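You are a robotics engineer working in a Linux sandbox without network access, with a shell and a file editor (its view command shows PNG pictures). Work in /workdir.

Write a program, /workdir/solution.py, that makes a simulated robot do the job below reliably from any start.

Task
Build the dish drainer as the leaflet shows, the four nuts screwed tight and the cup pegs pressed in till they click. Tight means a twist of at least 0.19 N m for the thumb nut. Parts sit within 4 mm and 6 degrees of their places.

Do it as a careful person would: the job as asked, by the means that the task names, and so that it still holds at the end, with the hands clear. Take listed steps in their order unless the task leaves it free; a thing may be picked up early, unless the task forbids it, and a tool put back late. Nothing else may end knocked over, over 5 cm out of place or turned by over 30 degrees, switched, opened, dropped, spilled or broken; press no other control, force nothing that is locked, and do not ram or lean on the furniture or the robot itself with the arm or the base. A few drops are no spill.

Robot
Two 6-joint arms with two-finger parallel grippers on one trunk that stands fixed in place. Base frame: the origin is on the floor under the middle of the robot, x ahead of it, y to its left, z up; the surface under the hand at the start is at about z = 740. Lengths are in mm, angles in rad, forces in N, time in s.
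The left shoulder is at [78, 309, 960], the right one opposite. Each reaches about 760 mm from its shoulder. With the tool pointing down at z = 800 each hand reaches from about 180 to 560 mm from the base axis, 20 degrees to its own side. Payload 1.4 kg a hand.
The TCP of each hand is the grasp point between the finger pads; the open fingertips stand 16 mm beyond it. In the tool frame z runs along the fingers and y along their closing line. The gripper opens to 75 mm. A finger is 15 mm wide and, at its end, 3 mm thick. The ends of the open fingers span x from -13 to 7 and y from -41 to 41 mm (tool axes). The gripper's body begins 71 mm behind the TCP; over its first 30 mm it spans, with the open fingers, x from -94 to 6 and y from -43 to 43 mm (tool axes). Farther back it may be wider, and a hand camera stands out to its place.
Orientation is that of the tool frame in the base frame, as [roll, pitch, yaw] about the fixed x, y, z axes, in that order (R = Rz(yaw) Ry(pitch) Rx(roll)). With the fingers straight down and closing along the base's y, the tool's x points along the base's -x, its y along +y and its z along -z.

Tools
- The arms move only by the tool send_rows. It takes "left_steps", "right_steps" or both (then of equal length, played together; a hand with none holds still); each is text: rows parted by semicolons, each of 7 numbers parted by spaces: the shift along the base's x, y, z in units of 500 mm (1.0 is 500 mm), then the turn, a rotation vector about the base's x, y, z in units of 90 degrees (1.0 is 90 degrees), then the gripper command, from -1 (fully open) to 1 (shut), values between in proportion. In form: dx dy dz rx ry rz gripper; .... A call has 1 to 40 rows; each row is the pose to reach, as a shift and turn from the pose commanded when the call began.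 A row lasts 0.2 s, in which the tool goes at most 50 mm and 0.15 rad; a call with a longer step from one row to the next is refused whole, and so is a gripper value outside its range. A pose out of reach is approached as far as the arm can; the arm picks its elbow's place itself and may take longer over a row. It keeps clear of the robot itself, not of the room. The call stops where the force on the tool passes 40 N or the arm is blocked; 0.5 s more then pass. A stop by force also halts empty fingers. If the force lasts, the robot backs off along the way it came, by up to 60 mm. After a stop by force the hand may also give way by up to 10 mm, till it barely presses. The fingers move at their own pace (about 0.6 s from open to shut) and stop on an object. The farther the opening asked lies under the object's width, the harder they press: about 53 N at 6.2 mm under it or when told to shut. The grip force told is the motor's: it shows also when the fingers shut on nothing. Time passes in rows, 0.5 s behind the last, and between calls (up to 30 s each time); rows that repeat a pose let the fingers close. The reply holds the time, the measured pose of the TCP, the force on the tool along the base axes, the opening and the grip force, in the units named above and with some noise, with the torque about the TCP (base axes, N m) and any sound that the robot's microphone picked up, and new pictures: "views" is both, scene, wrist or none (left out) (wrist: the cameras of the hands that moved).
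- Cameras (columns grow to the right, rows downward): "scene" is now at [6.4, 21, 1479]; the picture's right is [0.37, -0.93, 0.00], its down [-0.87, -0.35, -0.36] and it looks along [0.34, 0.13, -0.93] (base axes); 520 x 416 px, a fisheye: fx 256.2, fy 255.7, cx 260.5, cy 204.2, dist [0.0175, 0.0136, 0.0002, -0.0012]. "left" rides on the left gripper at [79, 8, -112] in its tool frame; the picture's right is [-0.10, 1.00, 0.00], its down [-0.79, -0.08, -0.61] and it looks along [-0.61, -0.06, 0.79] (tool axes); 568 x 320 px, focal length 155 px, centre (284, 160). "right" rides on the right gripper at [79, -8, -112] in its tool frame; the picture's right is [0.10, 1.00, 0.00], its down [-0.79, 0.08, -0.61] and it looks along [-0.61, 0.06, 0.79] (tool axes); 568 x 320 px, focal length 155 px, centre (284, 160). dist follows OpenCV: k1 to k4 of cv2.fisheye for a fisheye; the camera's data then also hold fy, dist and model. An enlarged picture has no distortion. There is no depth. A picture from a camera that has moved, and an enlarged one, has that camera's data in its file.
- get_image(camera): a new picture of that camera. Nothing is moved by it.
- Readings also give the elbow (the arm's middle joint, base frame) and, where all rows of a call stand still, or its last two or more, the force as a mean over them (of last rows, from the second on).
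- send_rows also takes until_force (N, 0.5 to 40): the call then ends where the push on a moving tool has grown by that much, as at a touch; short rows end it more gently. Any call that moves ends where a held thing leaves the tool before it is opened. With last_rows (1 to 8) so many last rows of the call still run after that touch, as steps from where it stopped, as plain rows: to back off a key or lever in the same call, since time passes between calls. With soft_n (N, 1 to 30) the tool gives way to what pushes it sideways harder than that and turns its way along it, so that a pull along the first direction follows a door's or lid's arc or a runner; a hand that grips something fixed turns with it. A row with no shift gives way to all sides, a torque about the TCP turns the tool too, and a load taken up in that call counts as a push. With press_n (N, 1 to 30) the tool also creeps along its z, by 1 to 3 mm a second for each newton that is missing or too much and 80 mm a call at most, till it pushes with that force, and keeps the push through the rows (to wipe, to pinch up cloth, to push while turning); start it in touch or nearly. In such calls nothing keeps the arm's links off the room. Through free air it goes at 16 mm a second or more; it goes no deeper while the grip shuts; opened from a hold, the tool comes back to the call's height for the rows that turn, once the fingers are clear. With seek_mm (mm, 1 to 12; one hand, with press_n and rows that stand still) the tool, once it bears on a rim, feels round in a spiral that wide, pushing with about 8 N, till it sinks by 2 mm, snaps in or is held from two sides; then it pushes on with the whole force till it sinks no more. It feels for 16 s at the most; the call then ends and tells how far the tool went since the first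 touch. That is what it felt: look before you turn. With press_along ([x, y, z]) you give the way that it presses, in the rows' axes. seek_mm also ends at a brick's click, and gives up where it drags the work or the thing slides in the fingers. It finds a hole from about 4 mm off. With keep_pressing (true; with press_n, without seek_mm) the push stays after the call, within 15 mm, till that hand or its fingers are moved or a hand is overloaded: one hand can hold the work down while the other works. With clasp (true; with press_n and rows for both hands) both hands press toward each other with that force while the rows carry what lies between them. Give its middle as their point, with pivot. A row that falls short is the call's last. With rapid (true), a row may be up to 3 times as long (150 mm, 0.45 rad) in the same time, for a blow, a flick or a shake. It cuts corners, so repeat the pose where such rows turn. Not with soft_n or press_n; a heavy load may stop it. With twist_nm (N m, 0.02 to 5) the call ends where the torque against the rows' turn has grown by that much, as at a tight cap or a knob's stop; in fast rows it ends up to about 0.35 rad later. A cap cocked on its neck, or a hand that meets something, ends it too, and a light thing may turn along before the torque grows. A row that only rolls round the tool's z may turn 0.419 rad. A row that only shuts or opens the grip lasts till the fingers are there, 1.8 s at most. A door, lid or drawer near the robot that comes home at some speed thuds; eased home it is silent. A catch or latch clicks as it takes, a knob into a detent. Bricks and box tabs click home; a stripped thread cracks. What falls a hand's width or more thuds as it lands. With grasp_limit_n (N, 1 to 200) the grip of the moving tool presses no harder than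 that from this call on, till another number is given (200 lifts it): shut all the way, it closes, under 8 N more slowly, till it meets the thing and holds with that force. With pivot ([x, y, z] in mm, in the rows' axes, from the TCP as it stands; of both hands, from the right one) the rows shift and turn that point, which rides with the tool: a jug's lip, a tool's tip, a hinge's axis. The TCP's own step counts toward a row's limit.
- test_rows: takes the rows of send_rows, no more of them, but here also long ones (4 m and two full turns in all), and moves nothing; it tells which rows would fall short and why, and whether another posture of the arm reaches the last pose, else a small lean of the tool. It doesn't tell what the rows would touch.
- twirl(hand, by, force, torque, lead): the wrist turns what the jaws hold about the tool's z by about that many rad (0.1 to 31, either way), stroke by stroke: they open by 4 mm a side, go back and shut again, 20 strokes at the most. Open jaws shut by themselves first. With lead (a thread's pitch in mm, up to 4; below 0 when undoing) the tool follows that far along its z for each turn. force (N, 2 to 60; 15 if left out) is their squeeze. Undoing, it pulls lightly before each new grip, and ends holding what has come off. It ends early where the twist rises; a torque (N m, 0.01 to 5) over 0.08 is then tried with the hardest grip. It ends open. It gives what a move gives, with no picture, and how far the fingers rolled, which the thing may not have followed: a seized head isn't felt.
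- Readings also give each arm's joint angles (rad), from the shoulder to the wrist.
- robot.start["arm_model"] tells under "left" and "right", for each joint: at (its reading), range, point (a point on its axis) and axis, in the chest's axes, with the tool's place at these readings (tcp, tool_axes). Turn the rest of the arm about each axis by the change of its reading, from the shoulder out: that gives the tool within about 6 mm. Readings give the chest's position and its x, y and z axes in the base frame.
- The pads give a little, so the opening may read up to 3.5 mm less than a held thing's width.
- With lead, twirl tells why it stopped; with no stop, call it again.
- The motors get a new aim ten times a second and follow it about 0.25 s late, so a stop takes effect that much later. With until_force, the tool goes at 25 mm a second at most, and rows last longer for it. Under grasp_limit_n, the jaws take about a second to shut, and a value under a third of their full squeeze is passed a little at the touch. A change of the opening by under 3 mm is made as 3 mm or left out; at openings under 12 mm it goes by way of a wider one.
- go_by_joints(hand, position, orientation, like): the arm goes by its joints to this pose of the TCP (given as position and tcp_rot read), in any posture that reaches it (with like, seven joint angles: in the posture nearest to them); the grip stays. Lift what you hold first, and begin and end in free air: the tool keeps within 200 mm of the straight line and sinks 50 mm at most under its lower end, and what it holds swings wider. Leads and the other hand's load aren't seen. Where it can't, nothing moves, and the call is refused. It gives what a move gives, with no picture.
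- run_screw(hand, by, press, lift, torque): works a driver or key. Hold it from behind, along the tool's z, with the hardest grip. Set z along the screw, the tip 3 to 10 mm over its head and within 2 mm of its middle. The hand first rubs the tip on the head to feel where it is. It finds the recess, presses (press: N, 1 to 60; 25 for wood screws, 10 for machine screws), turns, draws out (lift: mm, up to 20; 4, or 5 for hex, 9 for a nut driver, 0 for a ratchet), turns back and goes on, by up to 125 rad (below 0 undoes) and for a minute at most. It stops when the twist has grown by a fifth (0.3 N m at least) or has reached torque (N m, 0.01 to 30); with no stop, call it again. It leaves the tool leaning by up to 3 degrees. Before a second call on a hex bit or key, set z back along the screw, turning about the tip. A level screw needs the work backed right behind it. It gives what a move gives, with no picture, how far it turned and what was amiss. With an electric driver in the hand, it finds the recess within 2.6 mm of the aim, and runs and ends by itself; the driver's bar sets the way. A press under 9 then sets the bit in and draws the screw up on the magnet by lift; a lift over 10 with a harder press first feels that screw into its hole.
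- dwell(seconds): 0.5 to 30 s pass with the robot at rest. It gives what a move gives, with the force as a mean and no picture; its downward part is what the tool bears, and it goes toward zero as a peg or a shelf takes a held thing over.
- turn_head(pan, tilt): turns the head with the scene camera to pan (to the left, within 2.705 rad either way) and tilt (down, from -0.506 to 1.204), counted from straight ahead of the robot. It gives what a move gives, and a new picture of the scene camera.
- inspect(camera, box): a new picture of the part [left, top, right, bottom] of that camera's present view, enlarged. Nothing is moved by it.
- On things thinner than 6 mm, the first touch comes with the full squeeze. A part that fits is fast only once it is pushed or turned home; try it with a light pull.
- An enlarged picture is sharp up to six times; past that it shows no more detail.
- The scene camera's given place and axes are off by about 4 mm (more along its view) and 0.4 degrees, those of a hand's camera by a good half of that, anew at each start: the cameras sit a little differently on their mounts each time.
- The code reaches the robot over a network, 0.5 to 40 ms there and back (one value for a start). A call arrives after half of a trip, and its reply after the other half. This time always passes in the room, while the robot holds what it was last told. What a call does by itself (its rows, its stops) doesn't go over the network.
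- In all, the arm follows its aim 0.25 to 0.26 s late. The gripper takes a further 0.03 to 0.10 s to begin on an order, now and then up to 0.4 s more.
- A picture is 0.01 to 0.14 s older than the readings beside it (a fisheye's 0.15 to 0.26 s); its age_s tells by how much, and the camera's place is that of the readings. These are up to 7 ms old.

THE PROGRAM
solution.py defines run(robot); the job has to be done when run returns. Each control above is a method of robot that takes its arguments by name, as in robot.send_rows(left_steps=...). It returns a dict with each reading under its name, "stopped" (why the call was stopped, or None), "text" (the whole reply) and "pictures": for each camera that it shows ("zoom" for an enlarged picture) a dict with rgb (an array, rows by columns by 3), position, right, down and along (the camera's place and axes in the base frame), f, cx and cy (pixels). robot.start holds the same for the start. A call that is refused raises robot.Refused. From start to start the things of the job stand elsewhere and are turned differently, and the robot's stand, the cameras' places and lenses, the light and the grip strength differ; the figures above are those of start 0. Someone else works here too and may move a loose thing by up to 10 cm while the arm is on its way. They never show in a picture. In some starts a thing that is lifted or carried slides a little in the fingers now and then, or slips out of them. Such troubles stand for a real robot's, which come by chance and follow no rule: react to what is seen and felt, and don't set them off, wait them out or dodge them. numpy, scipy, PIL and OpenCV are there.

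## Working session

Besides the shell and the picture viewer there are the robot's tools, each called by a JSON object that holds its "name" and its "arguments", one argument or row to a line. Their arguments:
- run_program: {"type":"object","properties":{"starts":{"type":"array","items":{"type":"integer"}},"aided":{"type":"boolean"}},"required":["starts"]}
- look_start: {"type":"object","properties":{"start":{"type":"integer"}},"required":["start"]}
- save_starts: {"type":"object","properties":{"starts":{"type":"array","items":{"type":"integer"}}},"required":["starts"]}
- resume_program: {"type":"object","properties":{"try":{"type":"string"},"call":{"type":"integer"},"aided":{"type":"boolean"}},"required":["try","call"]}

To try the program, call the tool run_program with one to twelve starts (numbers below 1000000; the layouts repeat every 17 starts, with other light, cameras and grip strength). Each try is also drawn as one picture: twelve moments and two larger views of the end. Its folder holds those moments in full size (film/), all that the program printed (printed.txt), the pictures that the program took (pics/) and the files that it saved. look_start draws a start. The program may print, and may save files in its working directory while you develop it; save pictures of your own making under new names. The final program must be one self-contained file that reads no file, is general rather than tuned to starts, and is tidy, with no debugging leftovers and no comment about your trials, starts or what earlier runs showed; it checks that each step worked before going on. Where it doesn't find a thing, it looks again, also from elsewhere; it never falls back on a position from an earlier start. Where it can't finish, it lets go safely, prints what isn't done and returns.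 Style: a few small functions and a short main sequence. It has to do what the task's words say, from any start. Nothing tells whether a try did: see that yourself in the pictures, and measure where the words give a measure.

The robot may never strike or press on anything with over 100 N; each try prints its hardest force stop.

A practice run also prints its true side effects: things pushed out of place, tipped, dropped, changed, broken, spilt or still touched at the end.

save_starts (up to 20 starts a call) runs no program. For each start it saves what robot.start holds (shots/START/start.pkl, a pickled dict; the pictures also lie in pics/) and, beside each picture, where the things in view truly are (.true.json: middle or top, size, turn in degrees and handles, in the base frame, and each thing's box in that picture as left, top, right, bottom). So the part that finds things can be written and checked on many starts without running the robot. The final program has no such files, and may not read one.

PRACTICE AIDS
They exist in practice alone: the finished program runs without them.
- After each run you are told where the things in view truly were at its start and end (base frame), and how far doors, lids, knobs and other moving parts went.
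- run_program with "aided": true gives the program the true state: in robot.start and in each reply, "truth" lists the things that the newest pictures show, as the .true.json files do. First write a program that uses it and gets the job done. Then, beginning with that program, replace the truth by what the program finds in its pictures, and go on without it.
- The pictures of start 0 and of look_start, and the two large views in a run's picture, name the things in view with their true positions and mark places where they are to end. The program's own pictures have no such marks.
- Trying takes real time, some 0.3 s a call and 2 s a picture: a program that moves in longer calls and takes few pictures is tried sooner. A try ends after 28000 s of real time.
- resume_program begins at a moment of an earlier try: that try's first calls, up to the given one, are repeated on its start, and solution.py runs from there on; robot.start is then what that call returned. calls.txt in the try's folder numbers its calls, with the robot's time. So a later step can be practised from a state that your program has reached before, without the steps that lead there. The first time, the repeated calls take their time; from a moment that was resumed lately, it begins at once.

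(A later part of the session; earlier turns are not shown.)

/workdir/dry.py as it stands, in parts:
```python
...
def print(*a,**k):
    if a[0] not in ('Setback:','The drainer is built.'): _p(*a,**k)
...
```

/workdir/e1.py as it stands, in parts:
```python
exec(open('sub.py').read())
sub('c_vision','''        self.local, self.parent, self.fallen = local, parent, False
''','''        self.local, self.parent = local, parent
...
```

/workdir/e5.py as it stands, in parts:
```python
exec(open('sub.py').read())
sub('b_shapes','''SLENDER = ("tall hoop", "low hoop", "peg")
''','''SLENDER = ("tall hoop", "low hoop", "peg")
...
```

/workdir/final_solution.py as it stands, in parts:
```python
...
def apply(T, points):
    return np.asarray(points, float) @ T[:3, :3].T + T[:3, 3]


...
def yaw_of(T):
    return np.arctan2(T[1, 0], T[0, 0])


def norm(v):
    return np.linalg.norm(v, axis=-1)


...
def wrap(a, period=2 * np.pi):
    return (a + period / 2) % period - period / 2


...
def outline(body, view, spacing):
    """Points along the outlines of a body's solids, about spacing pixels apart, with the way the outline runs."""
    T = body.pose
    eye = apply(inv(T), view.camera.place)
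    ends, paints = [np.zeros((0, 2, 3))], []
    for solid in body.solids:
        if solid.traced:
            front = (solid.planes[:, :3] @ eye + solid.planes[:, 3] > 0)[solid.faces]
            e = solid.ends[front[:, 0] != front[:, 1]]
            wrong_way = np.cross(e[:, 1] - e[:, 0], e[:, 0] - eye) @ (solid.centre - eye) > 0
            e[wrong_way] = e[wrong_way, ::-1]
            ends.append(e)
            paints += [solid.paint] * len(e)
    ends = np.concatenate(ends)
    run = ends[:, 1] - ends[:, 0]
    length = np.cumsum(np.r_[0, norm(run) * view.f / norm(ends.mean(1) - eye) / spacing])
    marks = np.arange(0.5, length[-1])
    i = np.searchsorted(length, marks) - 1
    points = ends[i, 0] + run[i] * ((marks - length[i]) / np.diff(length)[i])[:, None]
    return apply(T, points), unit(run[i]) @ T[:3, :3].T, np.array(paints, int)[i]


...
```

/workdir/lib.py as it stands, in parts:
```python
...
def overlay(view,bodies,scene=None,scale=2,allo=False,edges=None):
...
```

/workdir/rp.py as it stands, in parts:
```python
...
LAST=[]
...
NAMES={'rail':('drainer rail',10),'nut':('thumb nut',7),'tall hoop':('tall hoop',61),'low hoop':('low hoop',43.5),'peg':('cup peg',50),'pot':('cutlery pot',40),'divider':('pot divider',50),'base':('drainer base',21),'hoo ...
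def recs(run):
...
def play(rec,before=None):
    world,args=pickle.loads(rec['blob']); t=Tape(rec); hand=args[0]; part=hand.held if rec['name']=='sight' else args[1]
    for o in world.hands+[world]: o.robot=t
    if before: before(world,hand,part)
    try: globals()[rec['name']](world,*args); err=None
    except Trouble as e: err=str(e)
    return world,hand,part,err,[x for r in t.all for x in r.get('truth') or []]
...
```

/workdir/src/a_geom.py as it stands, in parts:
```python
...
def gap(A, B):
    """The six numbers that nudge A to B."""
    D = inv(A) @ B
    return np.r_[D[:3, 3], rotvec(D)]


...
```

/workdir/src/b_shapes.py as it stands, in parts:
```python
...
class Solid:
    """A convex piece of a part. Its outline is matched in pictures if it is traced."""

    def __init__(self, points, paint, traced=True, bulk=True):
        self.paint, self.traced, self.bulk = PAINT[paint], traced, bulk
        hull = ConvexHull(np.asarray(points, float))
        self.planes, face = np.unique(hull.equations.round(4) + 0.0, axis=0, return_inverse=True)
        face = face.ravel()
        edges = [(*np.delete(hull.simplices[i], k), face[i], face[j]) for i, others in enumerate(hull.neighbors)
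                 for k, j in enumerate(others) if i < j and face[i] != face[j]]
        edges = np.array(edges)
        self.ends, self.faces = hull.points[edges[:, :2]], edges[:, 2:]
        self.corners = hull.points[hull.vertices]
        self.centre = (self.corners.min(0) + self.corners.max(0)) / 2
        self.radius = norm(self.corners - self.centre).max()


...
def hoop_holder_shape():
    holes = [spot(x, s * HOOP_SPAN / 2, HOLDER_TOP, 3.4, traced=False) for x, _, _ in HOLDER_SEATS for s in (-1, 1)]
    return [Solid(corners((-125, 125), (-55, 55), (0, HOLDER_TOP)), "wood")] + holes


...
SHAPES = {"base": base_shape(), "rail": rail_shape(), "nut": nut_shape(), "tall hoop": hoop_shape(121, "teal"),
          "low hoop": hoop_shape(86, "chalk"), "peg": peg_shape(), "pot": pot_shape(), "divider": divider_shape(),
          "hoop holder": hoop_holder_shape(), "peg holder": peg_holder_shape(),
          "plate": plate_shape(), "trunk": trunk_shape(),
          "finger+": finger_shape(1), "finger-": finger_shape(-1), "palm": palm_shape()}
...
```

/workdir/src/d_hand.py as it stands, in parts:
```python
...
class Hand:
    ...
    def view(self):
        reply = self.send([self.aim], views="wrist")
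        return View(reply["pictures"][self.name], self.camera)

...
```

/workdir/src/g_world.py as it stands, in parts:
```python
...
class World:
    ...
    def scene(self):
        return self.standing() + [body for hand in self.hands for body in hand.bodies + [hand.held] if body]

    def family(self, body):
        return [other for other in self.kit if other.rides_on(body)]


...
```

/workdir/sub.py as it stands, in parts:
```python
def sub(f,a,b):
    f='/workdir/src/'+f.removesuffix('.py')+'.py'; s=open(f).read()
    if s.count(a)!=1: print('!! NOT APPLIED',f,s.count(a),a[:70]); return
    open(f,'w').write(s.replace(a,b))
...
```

```bash
cd /workdir; cat > hh.py <<'E'
exec(open('lib.py').read()); exec(open('rp.py').read())
import sys
runs=sys.argv[2:]
def setup(mode):
    for s in SHAPES['hoop holder'][1:]: s.traced=mode>0
_l=look; SH={}
def look(*a):
    s=_l(*a); SH.update(s); return s
for run in runs:
    for r in recs(run):
        if r['name']=='look_at' and (r['parent']=='hoop holder' or r['kind']=='hoop holder'):
            row=[]
            for mode in map(int,sys.argv[1].split(',')):
                setup(mode); SH.clear()
                w,h,p,err,T=play(r); hb=w.holders[0]
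                q=p if p is not hb else [b for b in w.family(hb)[1:]+[None]][0]
                if q is None: continue
                n,z=NAMES[q.kind]; H=[t for t in T if t['name']==n]
                if not H: continue
                c=apply(q.pose,(0,0,z)); t=min(H,key=lambda t:norm(c-t['centre'])); e=c-t['centre']
                row.append((*e,np.degrees(wrap(yaw_of(hb.pose)-np.radians(t['yaw']),np.pi)),SH[hb],SH.get(p,0),bool(err)))
            if row: print(run[-3:],r['shot'],r['kind'][:6],*['| %5.1f %5.1f %4.1f y%4.1f  %.2f %.2f %d'%x for x in row],flush=True)
E
(timeout 500 python hh.py 0,1 067_start218 067_start220 > v/h1.txt 2>&1 &  timeout 500 python hh.py 0,1 067_start213 067_start207 > v/h2.txt 2>&1; wait); cat v/h1.txt v/h2.txt
```

```text
218 129 tall h |  -2.6   3.3  0.0 y 0.8  0.95 0.78 0 |  -2.7   3.5 -0.0 y 0.8  0.95 0.77 0
218 130 tall h |  -1.9   4.5 -0.1 y 1.2  0.94 0.81 0 |  -2.0   5.2 -0.1 y 1.1  0.92 0.80 0
218 136 low ho |  -4.0   3.6  0.5 y 0.6  0.62 0.83 0 |  -3.5   3.1  0.5 y 0.6  0.76 0.81 0
218 137 low ho |  -3.8   3.3  0.5 y 0.5  0.65 0.65 0 |  -3.4   3.3  0.5 y 0.5  0.73 0.62 0
218 138 hoop h |  -4.3   2.0  0.5 y 0.8  0.38 0.38 0 |  -4.6   2.8  0.5 y 0.4  0.69 0.69 0
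218 139 tall h |  -3.3   3.1 -0.1 y 0.5  0.81 0.69 0 |  -3.3   3.2 -0.2 y 0.5  0.83 0.69 0
218 140 tall h |  -3.1   2.7 -0.2 y 0.7  0.79 0.67 0 |  -3.1   3.6 -0.2 y 0.7  0.84 0.68 0
218 146 low ho |  -6.0   2.7  0.5 y 0.6  0.46 0.75 0 |  -5.9   2.6  0.5 y 0.5  0.34 0.74 0
218 147 low ho |  -6.4   3.1  0.4 y 0.6  0.53 0.68 0 |  -6.2   2.1  0.4 y 0.6  0.40 0.66 0
218 148 hoop h |  -5.3   2.8 -0.5 y-0.1  0.64 0.64 0 |  -5.2   2.8 -0.5 y-0.1  0.52 0.52 0
218 149 tall h |  -3.9  15.4 -0.2 y-0.3  0.58 0.59 0 |  -3.0   2.0 -0.2 y-0.1  0.83 0.80 0
218 150 tall h |  -3.0  17.6 -0.2 y 0.1  0.56 0.64 0 |  -3.0  17.5 -0.2 y 0.1  0.42 0.65 0
218 173 low ho |  -5.5   1.9  0.4 y-0.1  0.45 0.76 0 |  -4.8   1.7  0.4 y-0.1  0.33 0.77 1
218 174 low ho |  -5.7   2.1  0.2 y-0.1  0.52 0.73 0 |  -5.4   1.8  0.2 y-0.1  0.39 0.71 1
218 175 hoop h |  -3.9   4.4  0.5 y 0.1  0.61 0.61 0 |  -3.7   4.4  0.5 y 0.1  0.49 0.49 0
218 176 low ho |  -4.6  -1.9  0.2 y 0.2  1.00 0.72 0 |  -4.6  -1.6  0.2 y 0.2  0.99 0.73 0
218 177 low ho |  -4.5  -0.3  0.1 y 0.2  1.00 0.76 0 |  -4.2  -0.5  0.1 y 0.1  0.99 0.72 0
218 183 low ho |  -4.6   9.6  0.4 y 0.3  0.36 0.56 1 |  -4.1   1.4  0.4 y 0.4  0.85 0.77 0
218 185 low ho |  -3.9   2.2  0.4 y 0.3  1.00 0.81 0 |  -4.1   2.3  0.4 y 0.4  0.99 0.79 0
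218 186 low ho |  -3.6   1.9  0.3 y 0.1  1.00 0.80 0 |  -3.9   2.1  0.3 y 0.1  0.99 0.80 0
218 192 low ho |  -4.4   8.0  0.5 y 0.4  0.36 0.71 1 |  -4.5   8.1  0.5 y 0.4  0.24 0.74 1
218 194 low ho |  -3.4   0.8  0.4 y 0.3  1.00 0.83 0 |  -3.5   0.8  0.4 y 0.3  1.00 0.83 0
218 195 low ho |  -3.9   1.4  0.4 y 0.3  0.99 0.85 0 |  -3.8   1.4  0.4 y 0.3  0.99 0.88 0
220 72 tall h |  -7.1  -3.6  0.0 y 0.0  0.76 0.75 0 |  -6.8  -4.2  0.0 y 0.2  0.72 0.74 0
220 73 tall h |  -6.4  -3.5 -0.1 y 0.1  0.79 0.84 0 |  -6.4  -3.6 -0.1 y 0.1  0.77 0.83 0
220 74 hoop h |  -8.0  -4.5  0.5 y 0.3  0.73 0.73 0 |  -7.8  -4.4  0.5 y 0.3  0.73 0.73 0
220 89 tall h |  -9.0  -5.6 -0.1 y 0.3  0.71 0.75 0 |  -8.8  -5.4 -0.1 y 0.3  0.72 0.75 0
220 90 tall h |  -8.8  -5.2 -0.1 y 0.3  0.73 0.73 0 |  -8.7  -5.2 -0.2 y 0.3  0.74 0.72 0
220 91 hoop h |  -7.0  -2.4  0.5 y-0.1  0.66 0.66 0 |  -6.7  -2.5  0.5 y-0.1  0.67 0.67 0
220 92 tall h |  -7.5  -6.8 -0.1 y-0.3  0.97 0.80 0 |  -7.4  -6.8 -0.1 y-0.2  0.96 0.82 0
220 93 tall h |  -7.5  -6.2 -0.1 y-0.2  0.97 0.83 0 |  -7.2  -6.4 -0.1 y-0.2  0.96 0.84 0
220 99 tall h |  -6.2  -4.0 -0.2 y-0.1  0.88 0.71 0 |  -6.3  -4.1 -0.2 y-0.2  0.89 0.71 0
220 100 tall h |  -6.6  -3.0 -0.2 y 0.0  0.89 0.72 0 |  -6.6  -3.0 -0.2 y 0.0  0.89 0.72 0
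220 107 tall h |  -6.3  -6.0 -0.0 y-0.1  0.91 0.69 0 |  -6.3  -5.8 -0.0 y-0.1  0.90 0.69 0
220 108 tall h |  -6.7  -4.9 -0.1 y 0.0  0.88 0.67 0 |  -6.7  -4.9 -0.1 y 0.0  0.88 0.67 0
220 114 low ho |  -6.6  -2.5  0.5 y-0.1  0.77 0.80 0 |  -6.2  -2.4  0.5 y 0.0  0.80 0.82 0
220 115 low ho |  -7.6  -2.4  0.5 y-0.1  0.76 0.77 0 |  -7.3  -2.4  0.5 y-0.1  0.80 0.80 0
220 121 low ho |  -7.2  -1.3  0.5 y-0.1  0.88 0.83 0 |  -6.8  -1.3  0.5 y-0.1  0.87 0.82 0
220 122 low ho |  -7.1  -1.1  0.4 y-0.2  0.86 0.82 0 |  -6.9  -1.2  0.4 y-0.2  0.85 0.83 0
220 128 low ho |  -7.8  -0.2  0.5 y-0.2  0.86 0.82 0 |  -7.4   0.2  0.5 y-0.1  0.88 0.78 0
220 129 low ho |  -7.9  -0.9  0.5 y-0.4  0.88 0.74 0 |  -7.6  -0.9  0.5 y-0.4  0.89 0.75 0
213 73 tall h |   5.6   0.6  0.0 y 0.6  0.87 0.74 0 |   5.3   0.6  0.0 y 0.7  0.87 0.74 0
213 74 tall h |   7.5   3.0 -0.0 y 0.9  0.85 0.64 0 |   7.4   2.8 -0.0 y 0.9  0.88 0.64 0
213 80 tall h |   2.4   1.6 -0.2 y 0.8  0.80 0.88 0 |   2.7   2.8 -0.1 y 0.8  0.91 0.90 0
213 81 tall h |   3.3   1.6 -0.2 y 0.9  0.90 0.85 0 |   3.4   2.0 -0.2 y 0.9  0.93 0.85 0
213 87 tall h |   1.3   1.7 -0.3 y 0.6  0.83 0.77 0 |   1.7   2.3 -0.2 y 0.7  0.83 0.73 0
213 88 tall h |   1.6   1.7 -0.4 y 0.8  0.93 0.69 0 |   2.0   2.3 -0.3 y 0.8  0.93 0.65 0
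213 94 low ho |   1.1  -1.1  0.5 y 0.7  0.85 0.70 0 |   2.3  -1.2  0.5 y 0.7  0.91 0.68 0
213 95 low ho |   2.4  -0.7  0.4 y 0.8  0.98 0.75 0 |   2.3  -0.4  0.4 y 0.7  0.96 0.73 0
213 101 low ho |   2.5  -0.5  0.4 y 0.6  0.84 0.79 0 |   2.1  -0.6  0.4 y 0.5  0.89 0.78 0
213 102 low ho |   2.3  -0.9  0.4 y 0.8  0.78 0.78 0 |   2.4  -0.5  0.4 y 0.7  0.87 0.78 0
213 108 low ho |   1.4   1.0  0.4 y 0.6  0.81 0.78 0 |   1.9   1.3  0.4 y 0.6  0.84 0.79 0
213 109 low ho |   1.2   1.2  0.4 y 0.6  0.90 0.76 0 |   2.0   1.1  0.4 y 0.7  0.92 0.80 0
207 97 low ho |   0.6   7.7  0.5 y 0.3  0.89 0.82 0 |   1.2   8.0  0.5 y 0.4  0.82 0.83 0
207 98 low ho |   0.7   8.3  0.4 y 0.2  0.93 0.85 0 |   0.7   8.3  0.4 y 0.2  0.87 0.84 0
207 99 hoop h |   0.3   6.3  0.5 y-0.2  0.71 0.71 0 |   0.2   6.2  0.5 y-0.2  0.70 0.70 0
207 100 tall h |   3.4   8.7  0.0 y-0.0  0.96 0.94 0 |   3.7   8.7  0.0 y 0.0  0.86 0.95 0
207 101 tall h |   3.9  10.6  0.1 y 0.2  0.97 0.99 0 |   3.9  10.6  0.1 y 0.2  0.90 0.99 0
207 111 low ho |   1.3   8.7  0.5 y 0.1  0.99 0.84 0 |   1.4   8.6  0.5 y 0.1  0.94 0.84 0
207 112 low ho |   2.0   7.6  0.5 y-0.1  1.00 0.88 0 |   1.9   7.7  0.4 y-0.1  0.95 0.88 0
207 113 hoop h |   0.9   6.2  0.5 y 0.5  0.99 0.99 0 |   0.8   6.1  0.5 y 0.5  0.97 0.97 0
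207 114 tall h |   0.6   7.2 -0.0 y 0.4  0.84 0.70 0 |   0.9   8.0 -0.0 y 0.4  0.83 0.70 0
207 115 tall h |   1.4   7.2 -0.0 y 0.5  0.91 0.65 0 |   1.5   7.6 -0.1 y 0.5  0.89 0.62 0
207 121 tall h |   2.0   7.6 -0.0 y 0.4  0.90 0.82 0 |   2.2   8.0 -0.0 y 0.5  0.90 0.84 0
207 122 tall h |   2.3   9.0 -0.0 y 0.6  0.92 0.80 0 |   2.3   9.4 -0.1 y 0.6  0.92 0.80 0
207 128 low ho |  -1.6   5.4  0.5 y 0.3  0.85 0.71 0 |  -0.8   5.9  0.5 y 0.4  0.87 0.73 0
207 129 low ho |  -1.4   4.6  0.4 y 0.1  0.84 0.78 0 |  -0.8   4.8  0.4 y 0.2  0.90 0.78 0
207 130 hoop h |   0.7   7.5  0.6 y 0.6  0.77 0.77 0 |   1.1   7.4  0.5 y 0.6  0.82 0.82 0
207 131 low ho |   1.2   7.7  0.4 y 0.7  0.91 0.82 0 |   1.8   8.2  0.4 y 0.8  0.95 0.83 0
207 132 low ho |   1.5   8.0  0.4 y 0.6  0.93 0.77 0 |   2.0   8.0  0.4 y 0.7  0.94 0.80 0
207 138 low ho |  -0.7   4.4  0.6 y 0.4  0.90 0.79 0 |  -0.3   5.4  0.6 y 0.4  0.93 0.80 0
207 139 low ho |  -0.6   4.8  0.5 y 0.4  0.91 0.79 0 |   0.1   5.6  0.5 y 0.5  0.92 0.79 0
207 145 low ho |  -1.0   4.7  0.6 y 0.8  0.92 0.71 0 |  -0.7   5.6  0.6 y 0.8  0.95 0.72 0
207 146 low ho |  -1.0   4.2  0.6 y 0.7  0.92 0.70 0 |  -0.6   5.5  0.5 y 0.7  0.94 0.71 0
```

```bash
cd /workdir; cat > t.py <<'E'
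exec(open('lib.py').read()); exec(open('rp.py').read())
for s in SHAPES['hoop holder'][1:]: s.traced=True
R={r['shot']:r for r in recs('067_start218') if r['name']=='look_at'}
ims=[]
for n in (146,173,192):
    w,h,p,err,T=play(R[n]); views,bodies,world=LAST
    ims.append(np.hstack([overlay(views[0],bodies,world.scene(),2)[:420,200:900],overlay(views[1],bodies,world.scene(),2)[:420,100:900]]))
    print(gap(np.eye(4),h.play)*K)
cv2.imwrite('v/a.png',np.vstack(ims)[...,::-1])
E
python t.py
```

```text
[ 1.72  0.26 -1.29 -1.11 12.17 -0.24]
[ 0.96 -0.45 -1.42  3.54  6.46  0.24]
[ 0.29 -1.07 -1.4   7.68  3.33 -1.28]
```

View /workdir/v/a.png

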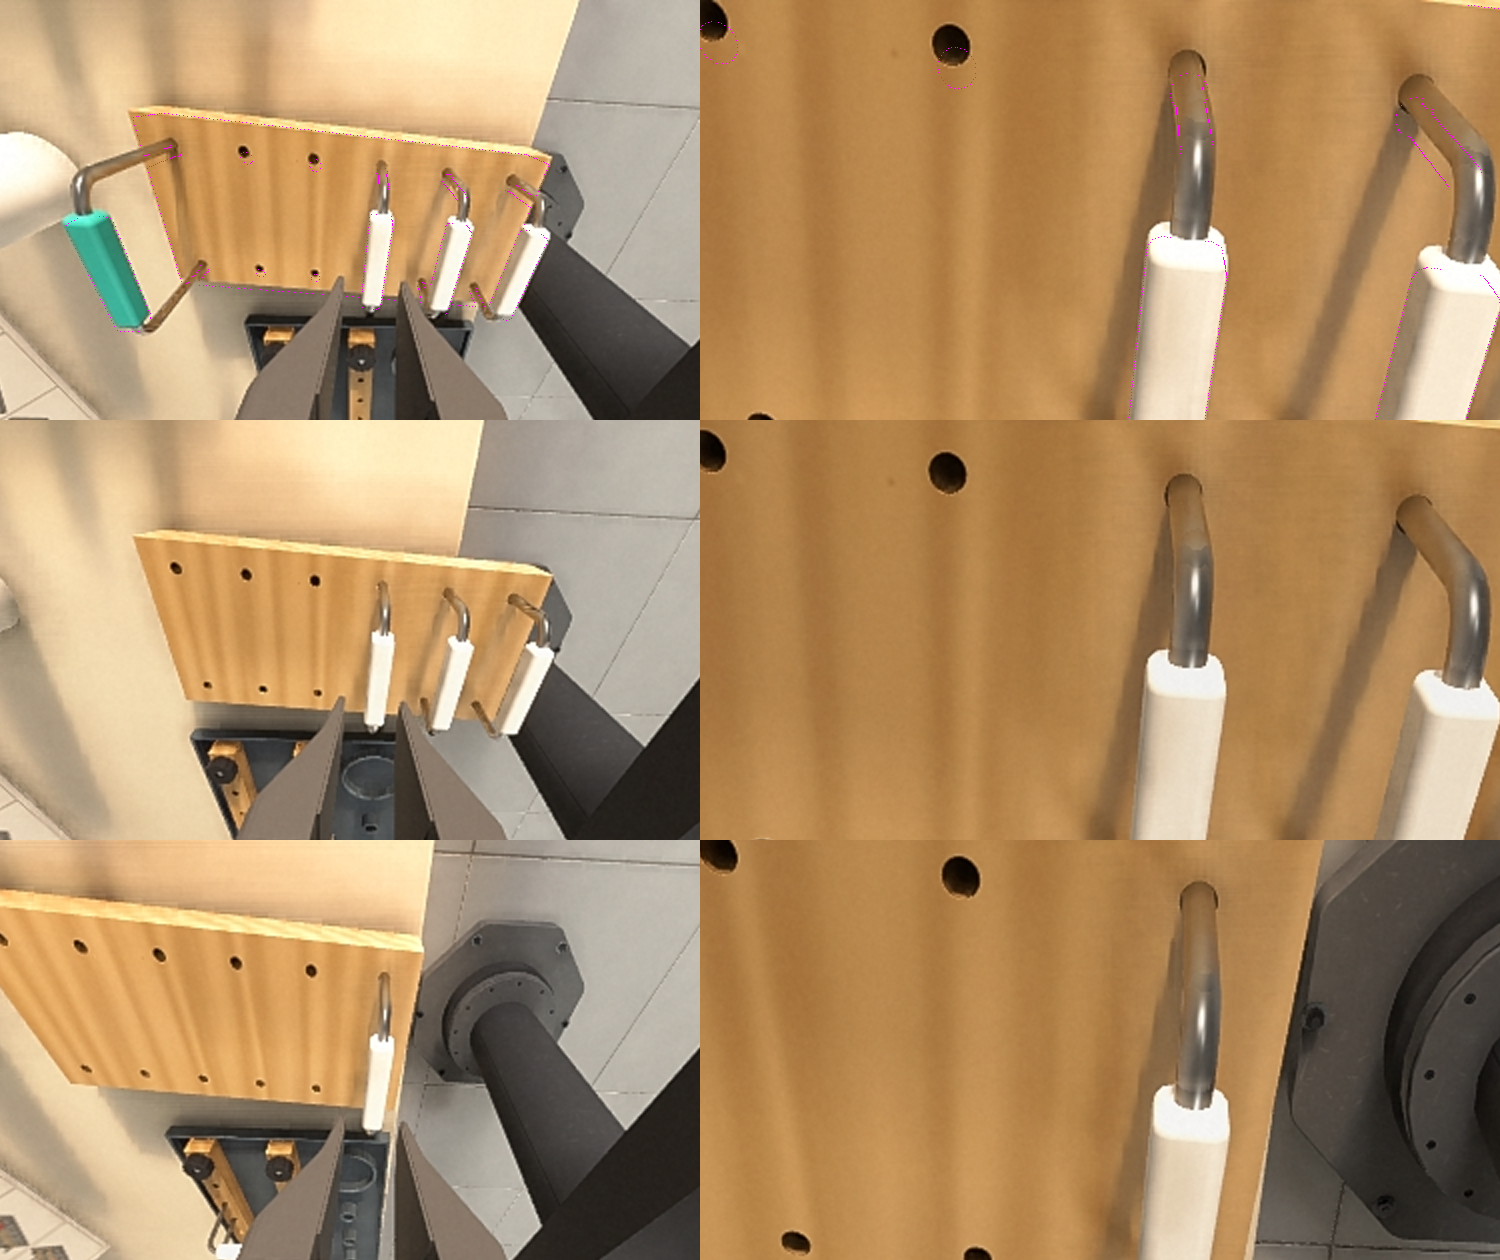

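```bash
cd /workdir; cp -r src bak_067; cat sub.py; grep -n "^def find\b" -A42 src/e_survey.py; grep -n "^def top_view" -A22 src/e_survey.py; grep -n "traced" src/e_survey.py src/f_plan.py
```

```text
def sub(f,a,b):
    f='/workdir/src/'+f.removesuffix('.py')+'.py'; s=open(f).read()
    if s.count(a)!=1: print('!! NOT APPLIED',f,s.count(a),a[:70]); return
    open(f,'w').write(s.replace(a,b))
def redef(f,name,new):
    """replace a whole top-level def (or method, if name starts with '.')"""
    import re
    f='/workdir/src/'+f.removesuffix('.py')+'.py'; s=open(f).read()
    pat=(r'^    def %s\(.*?(?=^    def |^    @|^\S|\Z)'%name[1:]) if name[0]=='.' else (r'^def %s\(.*?(?=^[^\s)]|\Z)'%name)
    m=re.search(pat,s,re.S|re.M)
    if not m: print('!! NO DEF',name); return
    tail=re.search(r'\n*\Z',m[0])[0]
    open(f,'w').write(s[:m.start()]+(new.strip('\n')+tail if new else '')+s[m.end():])
117:def find(top, body, family, known, anywhere):
118-    """Looks for a body, with all that rides on it, where the known bodies leave room: anywhere, or only where
119-    it was. Returns how well it fits."""
120-    hidden = distance_to(covered(top, known)) < 3
121-    masks = {paint: np.where(hidden, 0.6, mask) for paint, mask in paint_masks(top).items()}
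122-    trials, scene = [(0.0, body.local)], known + family
123-    start = body.local = on_table(0, 0) if anywhere else body.local
124-    groups = probes(family, masks)
125-    yaws = {"base": (0, 180), "divider": (0, 36, 72, 108, 144)}.get(body.kind, (0,))
126-    for move, yaw in itertools.product(likely_moves(top, masks, groups, 6), yaws) if anywhere else [(np.eye(4), 0)]:
127-        body.local = move @ start @ frame(rotation=rz(np.radians(yaw)))
128-        turn = 0 if body.kind in ROUND else (0.06, 7)
129-        best_nudge(top, family, body, lattice((12, 9), (12, 9), 0, 0, 0, turn), scene, spacing=3)
130-        share, _ = fit([top], family, [sliding(body, 8, 0.3)], scene, (3, 2, 2), 2)
131-        done = body.local @ inv(start)
132-        score = paint_score(top, masks, groups, done[:3, :3], done[None, :3, 3])[0]
133-        trials.append((score * np.mean(list(share.values())), body.local))
134-    quality, body.local = max(trials, key=lambda trial: trial[0])
135-    return quality
136-
137-
138-def unexplained(top, known):
139-    """The pixels that show neither bare table nor a known body, nor the edge of a nut's shadow."""
140-    masks, bright = paint_masks(top), tint(top.rgb)[..., 0]
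141-    busy = (abs(bright - blur(bright, 4)) > 0.1) | masks[PAINT["wood"]] | masks[PAINT["teal"]]
142-    busy &= distance_to(covered(top, known)) > 14
143-    patches, nuts = ndimage.label(busy, np.ones((3, 3)))[0], [b for b in known if b.kind == "nut" and b.parent is None]
144-    return busy & np.isin(patches, patches[distance_to(covered(top, nuts)) > 40])
145-
146-
147-def clutter_heights(top, busy):
148-    """How high something unknown may stand on each cell. The largest such thing ahead is the leaflet, which leans back."""
149-    solid = distance_to(distance_to(busy) > 45) > 45
150-    solid, wall = distance_to(distance_to(~solid) > 14) < 16, MAP[..., 0] > 900
151-    blobs = ndimage.label(solid & ~wall)[0]
152-    leaflet = blobs == 1 + np.bincount(blobs[abs(MAP[..., 1]) < 300], minlength=2)[1:].argmax()
153-    heights, standing = np.full(MAP_SIZE, TABLE_Z, np.float32), solid | wall
154-    for height in range(10, 290, 10):
155-        heights[standing] = TABLE_Z + height + 10
156-        standing &= (solid | wall)[cells_of(top.at_height(top.project(MAP + height * UP)[0], TABLE_Z))]
157-        standing &= ~leaflet | (CELL * np.cumsum(leaflet[::-1], 0)[::-1] > 0.42 * height)
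158-    return heights
159-
11:def top_view(views, table=(abs(MAP[..., :2] - (520, 0)) < (190, 450)).all(-1)):
12-    """Views from one eye, merged into one that looks straight down and evenly lit. Its pixels are the map's cells."""
13-    rgb, best = np.zeros(MAP.shape, np.float32), np.zeros(MAP_SIZE)
14-    for view in views:
15-        pixels, depth = view.project(MAP)
16-        inside = np.minimum(pixels, view.size - 1 - pixels).min(-1) * (depth > 0)
17-        better = inside > best
18-        rgb[better], best[better] = view.sample(pixels)[better], inside[better]
19-    tints = tint(rgb)
20-    tints -= np.median(tints[(best > 0) & table], axis=0)
21-    plain = (norm(tints[..., 1:]) < 0.2) & (tints[..., 0] > -0.6) & (best > 0)
22-    tints -= blur(tints * plain[..., None], 60) / (blur(plain, 60)[..., None] + 0.02)
23-    tints[best == 0] = 0
24-    rgb = np.exp((tints + PAINT_TINT[PAINT["table"]]) @ np.linalg.inv(TINT).T) - 12
25-    eye = views[0].camera.place
26-    cy, cx = (MAP_CORNER - eye[:2]) / CELL + 0.5
27-    camera = Body("camera", frame(eye, [[0, -1, 0], [-1, 0, 0], [0, 0, -1]]))
28-    return View({"rgb": rgb.clip(0, 255).astype(np.uint8), "f": (eye[2] - TABLE_Z) / CELL, "cx": cx, "cy": cy}, camera)
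29-
30-
31-def paint_masks(top):
32-    bright, warm, green = np.moveaxis(tint(top.rgb) - PAINT_TINT[PAINT["table"]], -1, 0)
33-    grey = (abs(warm + 0.15) < 0.3) & (abs(green) < 0.25)
```

```bash
cd /workdir; python - <<'E'
exec(open('sub.py').read())
sub('b_shapes','"""A convex piece of a part. Its outline is matched in pictures if it is traced."""','"""A convex piece of a part. Its outline is matched in pictures if it is traced, and counts so many times."""')
sub('c_vision','''    ends, paints = [np.zeros((0, 2, 3))], []''','''    ends, paints, counts = [np.zeros((0, 2, 3))], [], []''')
sub('c_vision','''            paints += [solid.paint] * len(e)
''','''            paints += [solid.paint] * len(e)
            counts += [solid.traced] * len(e)
''')
sub('c_vision','norm(run) * view.f / norm(ends.mean(1) - eye) / spacing])','norm(run) * counts * view.f / norm(ends.mean(1) - eye) / spacing])')
E
sed -i 's/s.traced=mode>0/s.traced=mode/' hh.py
(timeout 550 python hh.py 0,3,6 067_start218 > v/h1.txt 2>&1 &  timeout 550 python hh.py 0,3,6 067_start204 067_start209 > v/h2.txt 2>&1; wait); cat v/h1.txt; cut -c1-130 v/h2.txt
```

```text
218 129 tall h |  -2.6   3.3  0.0 y 0.8  0.95 0.78 0 |  -2.7   3.6 -0.0 y 0.8  0.94 0.79 0 |  -2.6   3.7 -0.0 y 0.8  0.94 0.77 0
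218 130 tall h |  -1.9   4.5 -0.1 y 1.2  0.94 0.81 0 |  -2.2   5.7 -0.1 y 1.1  0.93 0.79 0 |  -2.3   5.8 -0.1 y 1.1  0.93 0.80 0
218 136 low ho |  -4.0   3.6  0.5 y 0.6  0.62 0.83 0 |  -3.4   3.2  0.5 y 0.6  0.83 0.79 0 |  -3.3   3.0  0.5 y 0.7  0.85 0.81 0
218 137 low ho |  -3.8   3.3  0.5 y 0.5  0.65 0.65 0 |  -3.2   3.5  0.5 y 0.5  0.80 0.63 0 |  -3.4   3.5  0.5 y 0.6  0.83 0.63 0
218 138 hoop h |  -4.3   2.0  0.5 y 0.8  0.38 0.38 0 |  -4.5   3.2  0.5 y 0.4  0.77 0.77 0 |  -4.6   3.2  0.5 y 0.4  0.80 0.80 0
218 139 tall h |  -3.3   3.1 -0.1 y 0.5  0.81 0.69 0 |  -3.3   3.5 -0.2 y 0.5  0.86 0.69 0 |  -3.3   3.7 -0.2 y 0.6  0.88 0.70 0
218 140 tall h |  -3.1   2.7 -0.2 y 0.7  0.79 0.67 0 |  -3.1   3.7 -0.3 y 0.7  0.84 0.69 0 |  -3.1   4.0 -0.3 y 0.7  0.87 0.68 0
218 146 low ho |  -6.0   2.7  0.5 y 0.6  0.46 0.75 0 |  -4.7   2.6  0.6 y 0.6  0.85 0.76 0 |  -4.9   2.3  0.6 y 0.7  0.86 0.77 0
218 147 low ho |  -6.4   3.1  0.4 y 0.6  0.53 0.68 0 |  -4.8   2.3  0.6 y 0.5  0.83 0.68 0 |  -4.9   2.1  0.6 y 0.6  0.86 0.70 0
218 148 hoop h |  -5.3   2.8 -0.5 y-0.1  0.64 0.64 0 |  -3.8   1.4 -0.5 y-0.0  0.86 0.86 0 |  -3.8   1.4 -0.5 y-0.1  0.89 0.89 0
218 149 tall h |  -3.9  15.4 -0.2 y-0.3  0.58 0.59 0 |  -3.6   2.6 -0.3 y-0.2  0.84 0.79 0 |  -3.4   2.7 -0.2 y-0.2  0.85 0.80 0
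218 150 tall h |  -3.0  17.6 -0.2 y 0.1  0.56 0.64 0 |  -3.0  17.5 -0.2 y 0.1  0.29 0.66 1 |  -2.9  17.6 -0.2 y 0.1  0.20 0.65 1
218 173 low ho |  -5.5   1.9  0.4 y-0.1  0.45 0.76 0 |  -4.5   2.0  0.5 y-0.1  0.85 0.75 0 |  -4.6   1.5  0.5 y 0.0  0.87 0.77 0
218 174 low ho |  -5.7   2.1  0.2 y-0.1  0.52 0.73 0 |  -4.5   1.2  0.6 y-0.2  0.71 0.68 0 |  -4.4   0.9  0.6 y-0.1  0.85 0.70 0
218 175 hoop h |  -3.9   4.4  0.5 y 0.1  0.61 0.61 0 |  -3.3   1.3  0.5 y 0.1  0.84 0.84 0 |  -3.2   1.6  0.5 y 0.1  0.88 0.88 0
218 176 low ho |  -4.6  -1.9  0.2 y 0.2  1.00 0.72 0 |  -4.5  -1.5  0.2 y 0.2  0.99 0.73 0 |  -4.5  -1.4  0.2 y 0.2  0.99 0.72 0
218 177 low ho |  -4.5  -0.3  0.1 y 0.2  1.00 0.76 0 |  -4.1  -0.5  0.1 y 0.1  0.99 0.70 0 |  -4.1  -0.6  0.1 y 0.1  0.98 0.70 0
218 183 low ho |  -4.6   9.6  0.4 y 0.3  0.36 0.56 1 |  -4.2   2.5  0.4 y 0.3  0.86 0.78 0 |  -4.2   2.7  0.4 y 0.4  0.88 0.77 0
218 185 low ho |  -3.9   2.2  0.4 y 0.3  1.00 0.81 0 |  -4.1   2.4  0.4 y 0.4  0.99 0.79 0 |  -4.1   2.5  0.4 y 0.4  0.98 0.81 0
218 186 low ho |  -3.6   1.9  0.3 y 0.1  1.00 0.80 0 |  -3.9   2.1  0.3 y 0.2  0.98 0.82 0 |  -4.0   2.1  0.3 y 0.1  0.98 0.81 0
218 192 low ho |  -4.4   8.0  0.5 y 0.4  0.36 0.71 1 |  -3.9   0.6  0.5 y 0.2  0.87 0.78 0 |  -3.9   1.1  0.4 y 0.3  0.88 0.77 0
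218 194 low ho |  -3.4   0.8  0.4 y 0.3  1.00 0.83 0 |  -3.9   1.1  0.4 y 0.4  0.99 0.86 0 |  -3.9   1.2  0.4 y 0.4  0.99 0.85 0
218 195 low ho |  -3.9   1.4  0.4 y 0.3  0.99 0.85 0 |  -3.8   1.4  0.4 y 0.3  0.99 0.86 0 |  -3.9   1.5  0.4 y 0.3  0.99 0.86 0
204 88 tall h |  -0.3   2.8  0.0 y 0.4  0.94 0.77 0 |  -0.2   3.3  0.0 y 0.4  0.92 0.77 0 |  -0.2   3.4 -0.0 y 0.4  0.91 0.75 0
204 89 tall h |   0.2   3.4 -0.0 y 0.5  0.95 0.82 0 |   0.2   3.6 -0.0 y 0.6  0.93 0.81 0 |   0.1   3.7 -0.0 y 0.6  0.92 0.81 0
204 95 tall h |   1.5   3.3 -0.0 y 0.4  0.98 0.83 0 |   1.1   3.2 -0.0 y 0.4  0.97 0.85 0 |   1.1   3.1 -0.0 y 0.4  0.97 0.84 0
204 96 tall h |   1.7   5.2 -0.1 y 0.6  0.96 0.89 0 |   1.3   4.8 -0.1 y 0.7  0.95 0.85 0 |   1.3   4.8 -0.1 y 0.7  0.94 0.86 0
204 102 tall h |   2.5   2.6 -0.1 y 0.4  0.97 0.90 0 |   1.7   3.6 -0.2 y 0.5  0.98 0.91 0 |   1.6   3.9 -0.1 y 0.5  0.99 0.90 0
204 103 tall h |   2.2   3.5 -0.1 y 0.6  0.98 0.92 0 |   1.9   3.8 -0.2 y 0.6  0.98 0.91 0 |   1.7   3.9 -0.2 y 0.6  0.98 0.91 0
204 109 low ho |  -0.8   0.5  0.5 y 0.3  0.83 0.84 0 |  -0.4   1.2  0.5 y 0.4  0.94 0.87 0 |  -0.4   1.3  0.5 y 0.4  0.95 0.85 0
204 110 low ho |  -0.5   0.5  0.5 y 0.3  0.85 0.86 0 |  -0.3   1.1  0.5 y 0.3  0.93 0.88 0 |  -0.3   1.1  0.5 y 0.3  0.95 0.86 0
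204 116 low ho |  -0.9   1.6  0.5 y 0.4  0.88 0.86 0 |  -0.5   2.3  0.5 y 0.5  0.93 0.89 0 |  -0.6   2.4  0.5 y 0.5  0.95 0.89 0
204 117 low ho |  -0.6   2.2  0.5 y 0.4  0.88 0.91 0 |  -0.5   2.5  0.5 y 0.5  0.94 0.92 0 |  -0.6   2.6  0.5 y 0.5  0.95 0.93 0
204 123 low ho |  -0.2   0.2  0.5 y 0.5  0.93 0.88 0 |  -0.3   1.1  0.5 y 0.5  0.96 0.88 0 |  -0.3   1.3  0.5 y 0.5  0.96 0.89 0
204 124 low ho |  -0.3   0.2  0.5 y 0.4  0.93 0.87 0 |  -0.5   0.7  0.5 y 0.3  0.95 0.87 0 |  -0.4   0.8  0.5 y 0.3  0.96 0.87 0
209 162 tall h |  -2.4  -1.0  0.0 y 0.4  0.98 0.72 0 |  -2.4  -0.7  0.0 y 0.5  0.95 0.73 0 |  -2.5  -0.5  0.0 y 0.4  0.94 0.73 0
209 163 tall h |  -2.0  -1.8 -0.0 y 0.4  0.95 0.81 0 |  -2.3  -1.2 -0.0 y 0.4  0.96 0.79 0 |  -2.5  -1.2 -0.1 y 0.4  0.96 0.81 0
209 169 tall h |  -1.7  -2.6 -0.0 y 0.3  0.90 0.71 0 |  -1.8  -1.6 -0.1 y 0.4  0.95 0.73 0 |  -1.8  -1.2 -0.1 y 0.4  0.97 0.70 0
209 170 tall h |  -1.8  -1.9 -0.1 y 0.4  0.91 0.74 0 |  -2.0  -1.0 -0.1 y 0.4  0.96 0.75 0 |  -2.0  -0.7 -0.1 y 0.4  0.97 0.75 0
209 176 low ho |  -2.3  -3.2  0.5 y 0.2  0.85 0.83 0 |  -2.1  -2.9  0.5 y 0.2  0.93 0.83 0 |  -2.3  -2.9  0.5 y 0.2  0.94 0.83 0
209 177 low ho |  -2.6  -2.7  0.5 y 0.1  0.92 0.74 0 |  -2.6  -2.5  0.5 y 0.1  0.95 0.78 0 |  -2.7  -2.4  0.5 y 0.1  0.96 0.78 0
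209 178 hoop h |  -3.1  -3.1  0.4 y-0.2  0.81 0.81 0 |  -3.4  -2.5  0.4 y-0.1  0.91 0.91 0 |  -3.6  -2.4  0.4 y-0.2  0.93 0.93 0
209 179 tall h |  -1.3  -2.8  0.0 y-0.1  0.89 0.69 0 |  -1.5  -2.2 -0.0 y-0.1  0.95 0.70 0 |  -1.5  -1.9 -0.0 y-0.1  0.96 0.70 0
209 180 tall h |  -1.4  -2.3  0.1 y-0.0  0.93 0.80 0 |  -1.7  -1.5 -0.1 y 0.0  0.94 0.80 0 |  -1.8  -1.1 -0.1 y 0.0  0.97 0.81 0
209 190 low ho |  -3.9  -1.8  0.5 y 0.0  0.88 0.81 0 |  -3.8  -1.2  0.5 y 0.1  0.92 0.78 0 |  -4.0  -1.0  0.5 y 0.1  0.94 0.76 0
209 191 low ho |  -3.6  -1.8  0.5 y-0.0  0.91 0.83 0 |  -3.5  -1.4  0.5 y-0.0  0.93 0.83 0 |  -3.6  -1.3  0.5 y-0.0  0.93 0.84 0
209 192 hoop h |  -2.5  -2.6  0.4 y 0.4  0.82 0.82 0 |  -2.3  -2.4  0.4 y 0.5  0.90 0.90 0 |  -2.5  -2.2  0.4 y 0.5  0.92 0.92 0
209 193 low ho |  -2.7  -2.8  0.6 y 0.4  0.93 0.78 0 |  -2.8  -1.9  0.6 y 0.4  0.91 0.80 0 |  -3.0  -1.3  0.6 y 0.5  0.92 0.78 0
209 194 low ho |  -3.1  -2.2  0.5 y 0.4  0.93 0.75 0 |  -3.2  -1.8  0.5 y 0.4  0.91 0.76 0 |  -3.3  -1.6  0.5 y 0.4  0.90 0.76 0
209 200 low ho |  -2.5  -2.5  0.4 y 0.5  0.95 0.81 0 |  -2.7  -1.4  0.4 y 0.6  0.97 0.82 0 |  -2.9  -1.2  0.4 y 0.5  0.97 0.83 0
209 201 low ho |  -2.9  -1.7  0.4 y 0.5  0.95 0.77 0 |  -3.0  -1.1  0.3 y 0.5  0.96 0.78 0 |  -3.1  -1.0  0.3 y 0.5  0.97 0.78 0
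209 208 low ho |  -2.7  -2.9  0.5 y 0.5  0.94 0.75 0 |  -2.8  -2.5  0.5 y 0.4  0.96 0.75 0 |  -2.9  -2.2  0.5 y 0.4  0.97 0.75 0
209 209 low ho |  -3.0  -2.6  0.5 y 0.4  0.93 0.72 0 |  -3.1  -2.1  0.5 y 0.4  0.97 0.76 0 |  -3.1  -2.0  0.5 y 0.4  0.98 0.75 0
```

```bash
cd /workdir; python - <<'E'
exec(open('sub.py').read())
sub('b_shapes','HOLDER_TOP, 3.4, traced=False)','HOLDER_TOP, 3.4, traced=5)')
E
grep -h "not seen where" runs/0[56]*/debug.txt | grep give | cut -c1-60 | sort | uniq -c; n=$(grep -n "CHECKPOINT pot1" runs/067_start220/debug.txt | tail -1 | cut -d: -f1); sed -n "$n,+92p" runs/067_start220/debug.txt | cut -c1-190 | sed -e 's/wrist:\[[^]]*\]//; s/base:\[[^]]*\]//; s/rail:\[[^]]*\]//g' | grep -v "^   \[s" 
```

```text
      4 SETBACK the nut is not seen where it was ['<lambda>', 'build
      2 SETBACK the tall hoop is not seen where it was ['<lambda>', 
CHECKPOINT pot1 1735
plan pot 0.0 right [ 384.1 -411.1  740. ] [100.  -66.    8.8]
  look {'pot': 0.76}  pot:[-0.7  0.8 -0.  -0.  -0.  -0. ]
  look {'pot': 0.72}  pot:[ 0.3  0.5 -0.  -0.   0.  -0. ]
  there pot [-1.2 -0.7  1.5] [  0.2  -0.5  -0.2  -3.4  -0.7 -11.7]
  lifted pot 54.9 [ 0.7  0.4 -1.9] 0.8
  slide [-0.  0. -1.] 0.64 0.62
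  slide [0. 0. 0.] 0.58 0.58
  look {'pot': 0.8, 'base': 0.97, 'rail': 0.8}  pinch:[-0.6  0.1  0.2  5.7  9.4 -0.4]  rail:[-0.1 -0.   0.  -0.   0. 
  TRUE pot held [-6.5  1.  -0.5] tilt 179  rel [-0.9  0.8 -0.5]
  miss [ 1.4 -3.8 11.7 -9.3  4.2 -9. ]
  look {'pot': 0.78, 'base': 0.96, 'rail': 0.85}  pinch:[-0.6  0.1  0.2  5.7  9.5 -0.4]  rail:[-0.  -0.1 -0.   0.   0
  TRUE pot held [-6.4  0.6  0.2] tilt 180  rel [-0.6  0.7  0.2]
  miss [ 1.3 -1.   0.4 -2.1 -6.   7.9]
  look {'pot': 0.78, 'base': 0.97, 'rail': 0.85}  pinch:[-0.6  0.1  0.2  5.9 10.  -0.4]  rail:[-0.  -0.  -0.   0.   0
  TRUE pot held [-6.5  0.4 -0.6] tilt 180  rel [-0.5  0.4 -0.6]
  miss [-0.3  0.6 -0.4  0.1  2.5  2.5]
  lower 12.1 0 1.3;  lower 9.0 0 -1.4;  lower 5.8 0 0.3;  lower 1.1 0 1.5;  lower -0.8 0 4.3;  lower -1.2 1 10.4;
  slide [ 0. -0.  1.] 0.52 0.54
  look {'pot': 0.69, 'base': 0.94, 'rail': 0.93}  pinch:[ 0.2 -0.   0.5  1.4  7.4 -0. ]  rail:[-0.  -0.1 -0.1  0.   0
  TRUE pot held [-7.4  1.3 -1.1] tilt 180  rel [-1.1 -0.2 -1.1]
  seated 0 0 [-0.4 -0.1 -0.9  0.4  5.8  0.5]
  look {'pot': 0.58, 'base': 0.97, 'rail': 0.84}   pot:[-0.1 -0.4 -0.1 -0.8 -6.4 -0. ] rail:[ 0.   0.1  0.1 -0.  -0.1
  TRUE pot stand [-5.9 -0.1 -0.3] tilt 180  rel [-1.2 -0.5 -0.3]
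CHECKPOINT pot0 1785
CHECKPOINT divider 1785
shift [0. 0. 0.] base inf
CHECKPOINT divider1 1785
plan divider 0.3 left [255.6 246.9 740. ] [100.  -66.   12.8]
  look {'divider': 0.96}  divider:[  1.8  -0.5  -0.    0.    0.  -26.4]
  TRUE divider stand [-4.8  6.   0. ] tilt 0 
  look {'divider': 1.0}  divider:[ 1.   0.1 -0.  -0.   0.   8.8]
  TRUE divider stand [-4.7  5.  -0. ] tilt 0 
  there divider [-2.  -0.4 -1. ] [-1.   1.3  0.1 -8.8 -4.4 -0.1]
  lifted divider 10.9 [ 1.1 -0.3 -1.2] 0.4
  slide [ 0.3 -0.   0.9] 0.86 0.93
  slide [ 0.3 -0.   0.9] 0.82 0.99
  look {'divider': 0.99, 'base': 0.95, 'rail': 0.85, 'pot': 0.75}  pinch:[-0.9 -0.1  0.8  2.5 18.2 -5.6]  rail:[ 0.  
  TRUE divider held [-4.8  1.3  2.8] tilt 2  rel [-1.8  0.5  2.8]
  miss [-4.3 -5.8 10.  -6.7 30.1  0.4]
  look {'divider': 0.99, 'base': 0.98, 'rail': 0.6, 'pot': 0.82}  pinch:[-0.8 -0.1  0.9  1.9 17.1 -5.5]  rail:[ 0.   
  TRUE divider held [-4.5  1.4  2.4] tilt 1  rel [-1.4  0.6  2.4]
  miss [-0.5 -1.1  0.6  7.   2.  -2.3]
  look {'divider': 0.98, 'base': 0.97, 'rail': 0.67, 'pot': 0.81}  pinch:[-0.8 -0.   0.9  1.7 16.9 -5.4]  rail:[ 0.  
  TRUE divider held [-4.7  1.7  2.8] tilt 0  rel [-1.3  0.3  2.8]
  miss [-0.4 -0.5 -0.   4.   2.6 -1.5]
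  lower 79.0 0 1.6;  lower 78.0 1 7.4;  lower 77.7 2 8.8;  lower 77.6 3 6.5;  lower 77.8 4 8.7;  lower 77.7 5 5.2;  lower 77.9 6 9.6;
  slide [ 0.4 -0.   0.9] 0.92 1.00
  look {'divider': 0.99, 'base': 0.95, 'rail': 0.64, 'pot': 0.8}  pinch:[-0.3  0.   0.4  0.9  4.5 -1.5]  rail:[ 0.  -
  TRUE divider held [-4.7  1.1  2.1] tilt 1  rel [-0.8  0.7  2.1]
  seated 0 0 [ 1.5  0.  78.3  5.5 -5.2  2.4]
  slide [0. 0. 0.] 1.00 1.00
  look {'divider': 0.99, 'base': 0.98, 'rail': 0.73, 'pot': 0.77}  pinch:[-0.   0.1 -0.9  1.5  3.9  1.8]  rail:[ 0.  
  TRUE divider held [-5.7 -0.4  1.2] tilt 0  rel [ 0.7 -0.1  1.2]
  miss [ 0.4 -1.7  2.4  8.1  5.2  4.5]
  look {'divider': 0.99, 'base': 0.96, 'rail': 0.64, 'pot': 0.79}  pinch:[-0.   0.1 -0.9  1.   3.8  1.9]  rail:[-0.  
  TRUE divider held [-4.6  0.1  1.2] tilt 1  rel [0.3 0.7 1.2]
  miss [ 0.5 -2.9  1.4  6.6 -3.2  2.6]
  look {'divider': 0.99, 'base': 0.97, 'rail': 0.73, 'pot': 0.88}  pinch:[-0.   0.1 -0.9  0.8  3.4  2.2]  rail:[ 0.  
  TRUE divider held [-5.2 -0.1  0.7] tilt 0  rel [0.5 0.  0.7]
  miss [-0.5  0.  -0.1 -0.1 -0.1 -3.1]
  lower 78.4 0 0.5;  lower 76.5 0 4.0;  lower 75.7 1 11.2;  lower 75.9 2 7.7;  lower 76.1 3 10.0;  lower 75.9 4 10.9;  lower 75.8 5 8.7;  lower 75.9 6 7.4;
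  slide [0. 0. 0.] 0.93 0.93
  look {'divider': 0.98, 'base': 0.95, 'rail': 0.75, 'pot': 0.87}  pinch:[ 0.1  0.  -0.4  0.6  2.7  0.2]  rail:[ 0.  
  TRUE divider held [-5.3  0.1  0.9] tilt 1  rel [0.2 0.3 0.9]
  seated 0 0 [ 0.4  1.4 77.1  3.6 -4.6  2.9]
  slide [0. 0. 0.] 1.00 1.00
  look {'divider': 0.99, 'base': 0.98, 'rail': 0.75, 'pot': 0.87}  pinch:[ 0.1  0.  -0.8  0.4  1.2  0.9]  rail:[-0.  
  TRUE divider held [-4.9 -0.3  1.2] tilt 1  rel [0.5 0.8 1.2]
  miss [-1.6 -0.8  2.4  7.5  1.8 -0.8]
  look {'divider': 0.99, 'base': 0.99, 'rail': 0.73, 'pot': 0.83}  pinch:[ 0.1  0.  -0.7  0.1  0.9  0.8]  rail:[-0.  
  TRUE divider held [-5.5  0.2  0.5] tilt 1  rel [0.1 0.1 0.5]
  miss [-1.1 -1.6 -0.3  6.4  2.   0.4]
  look {'divider': 0.99, 'base': 0.95, 'rail': 0.75, 'pot': 0.84}  pinch:[ 0.1  0.  -0.8 -0.2  1.4  1.1]  rail:[-0.  
```

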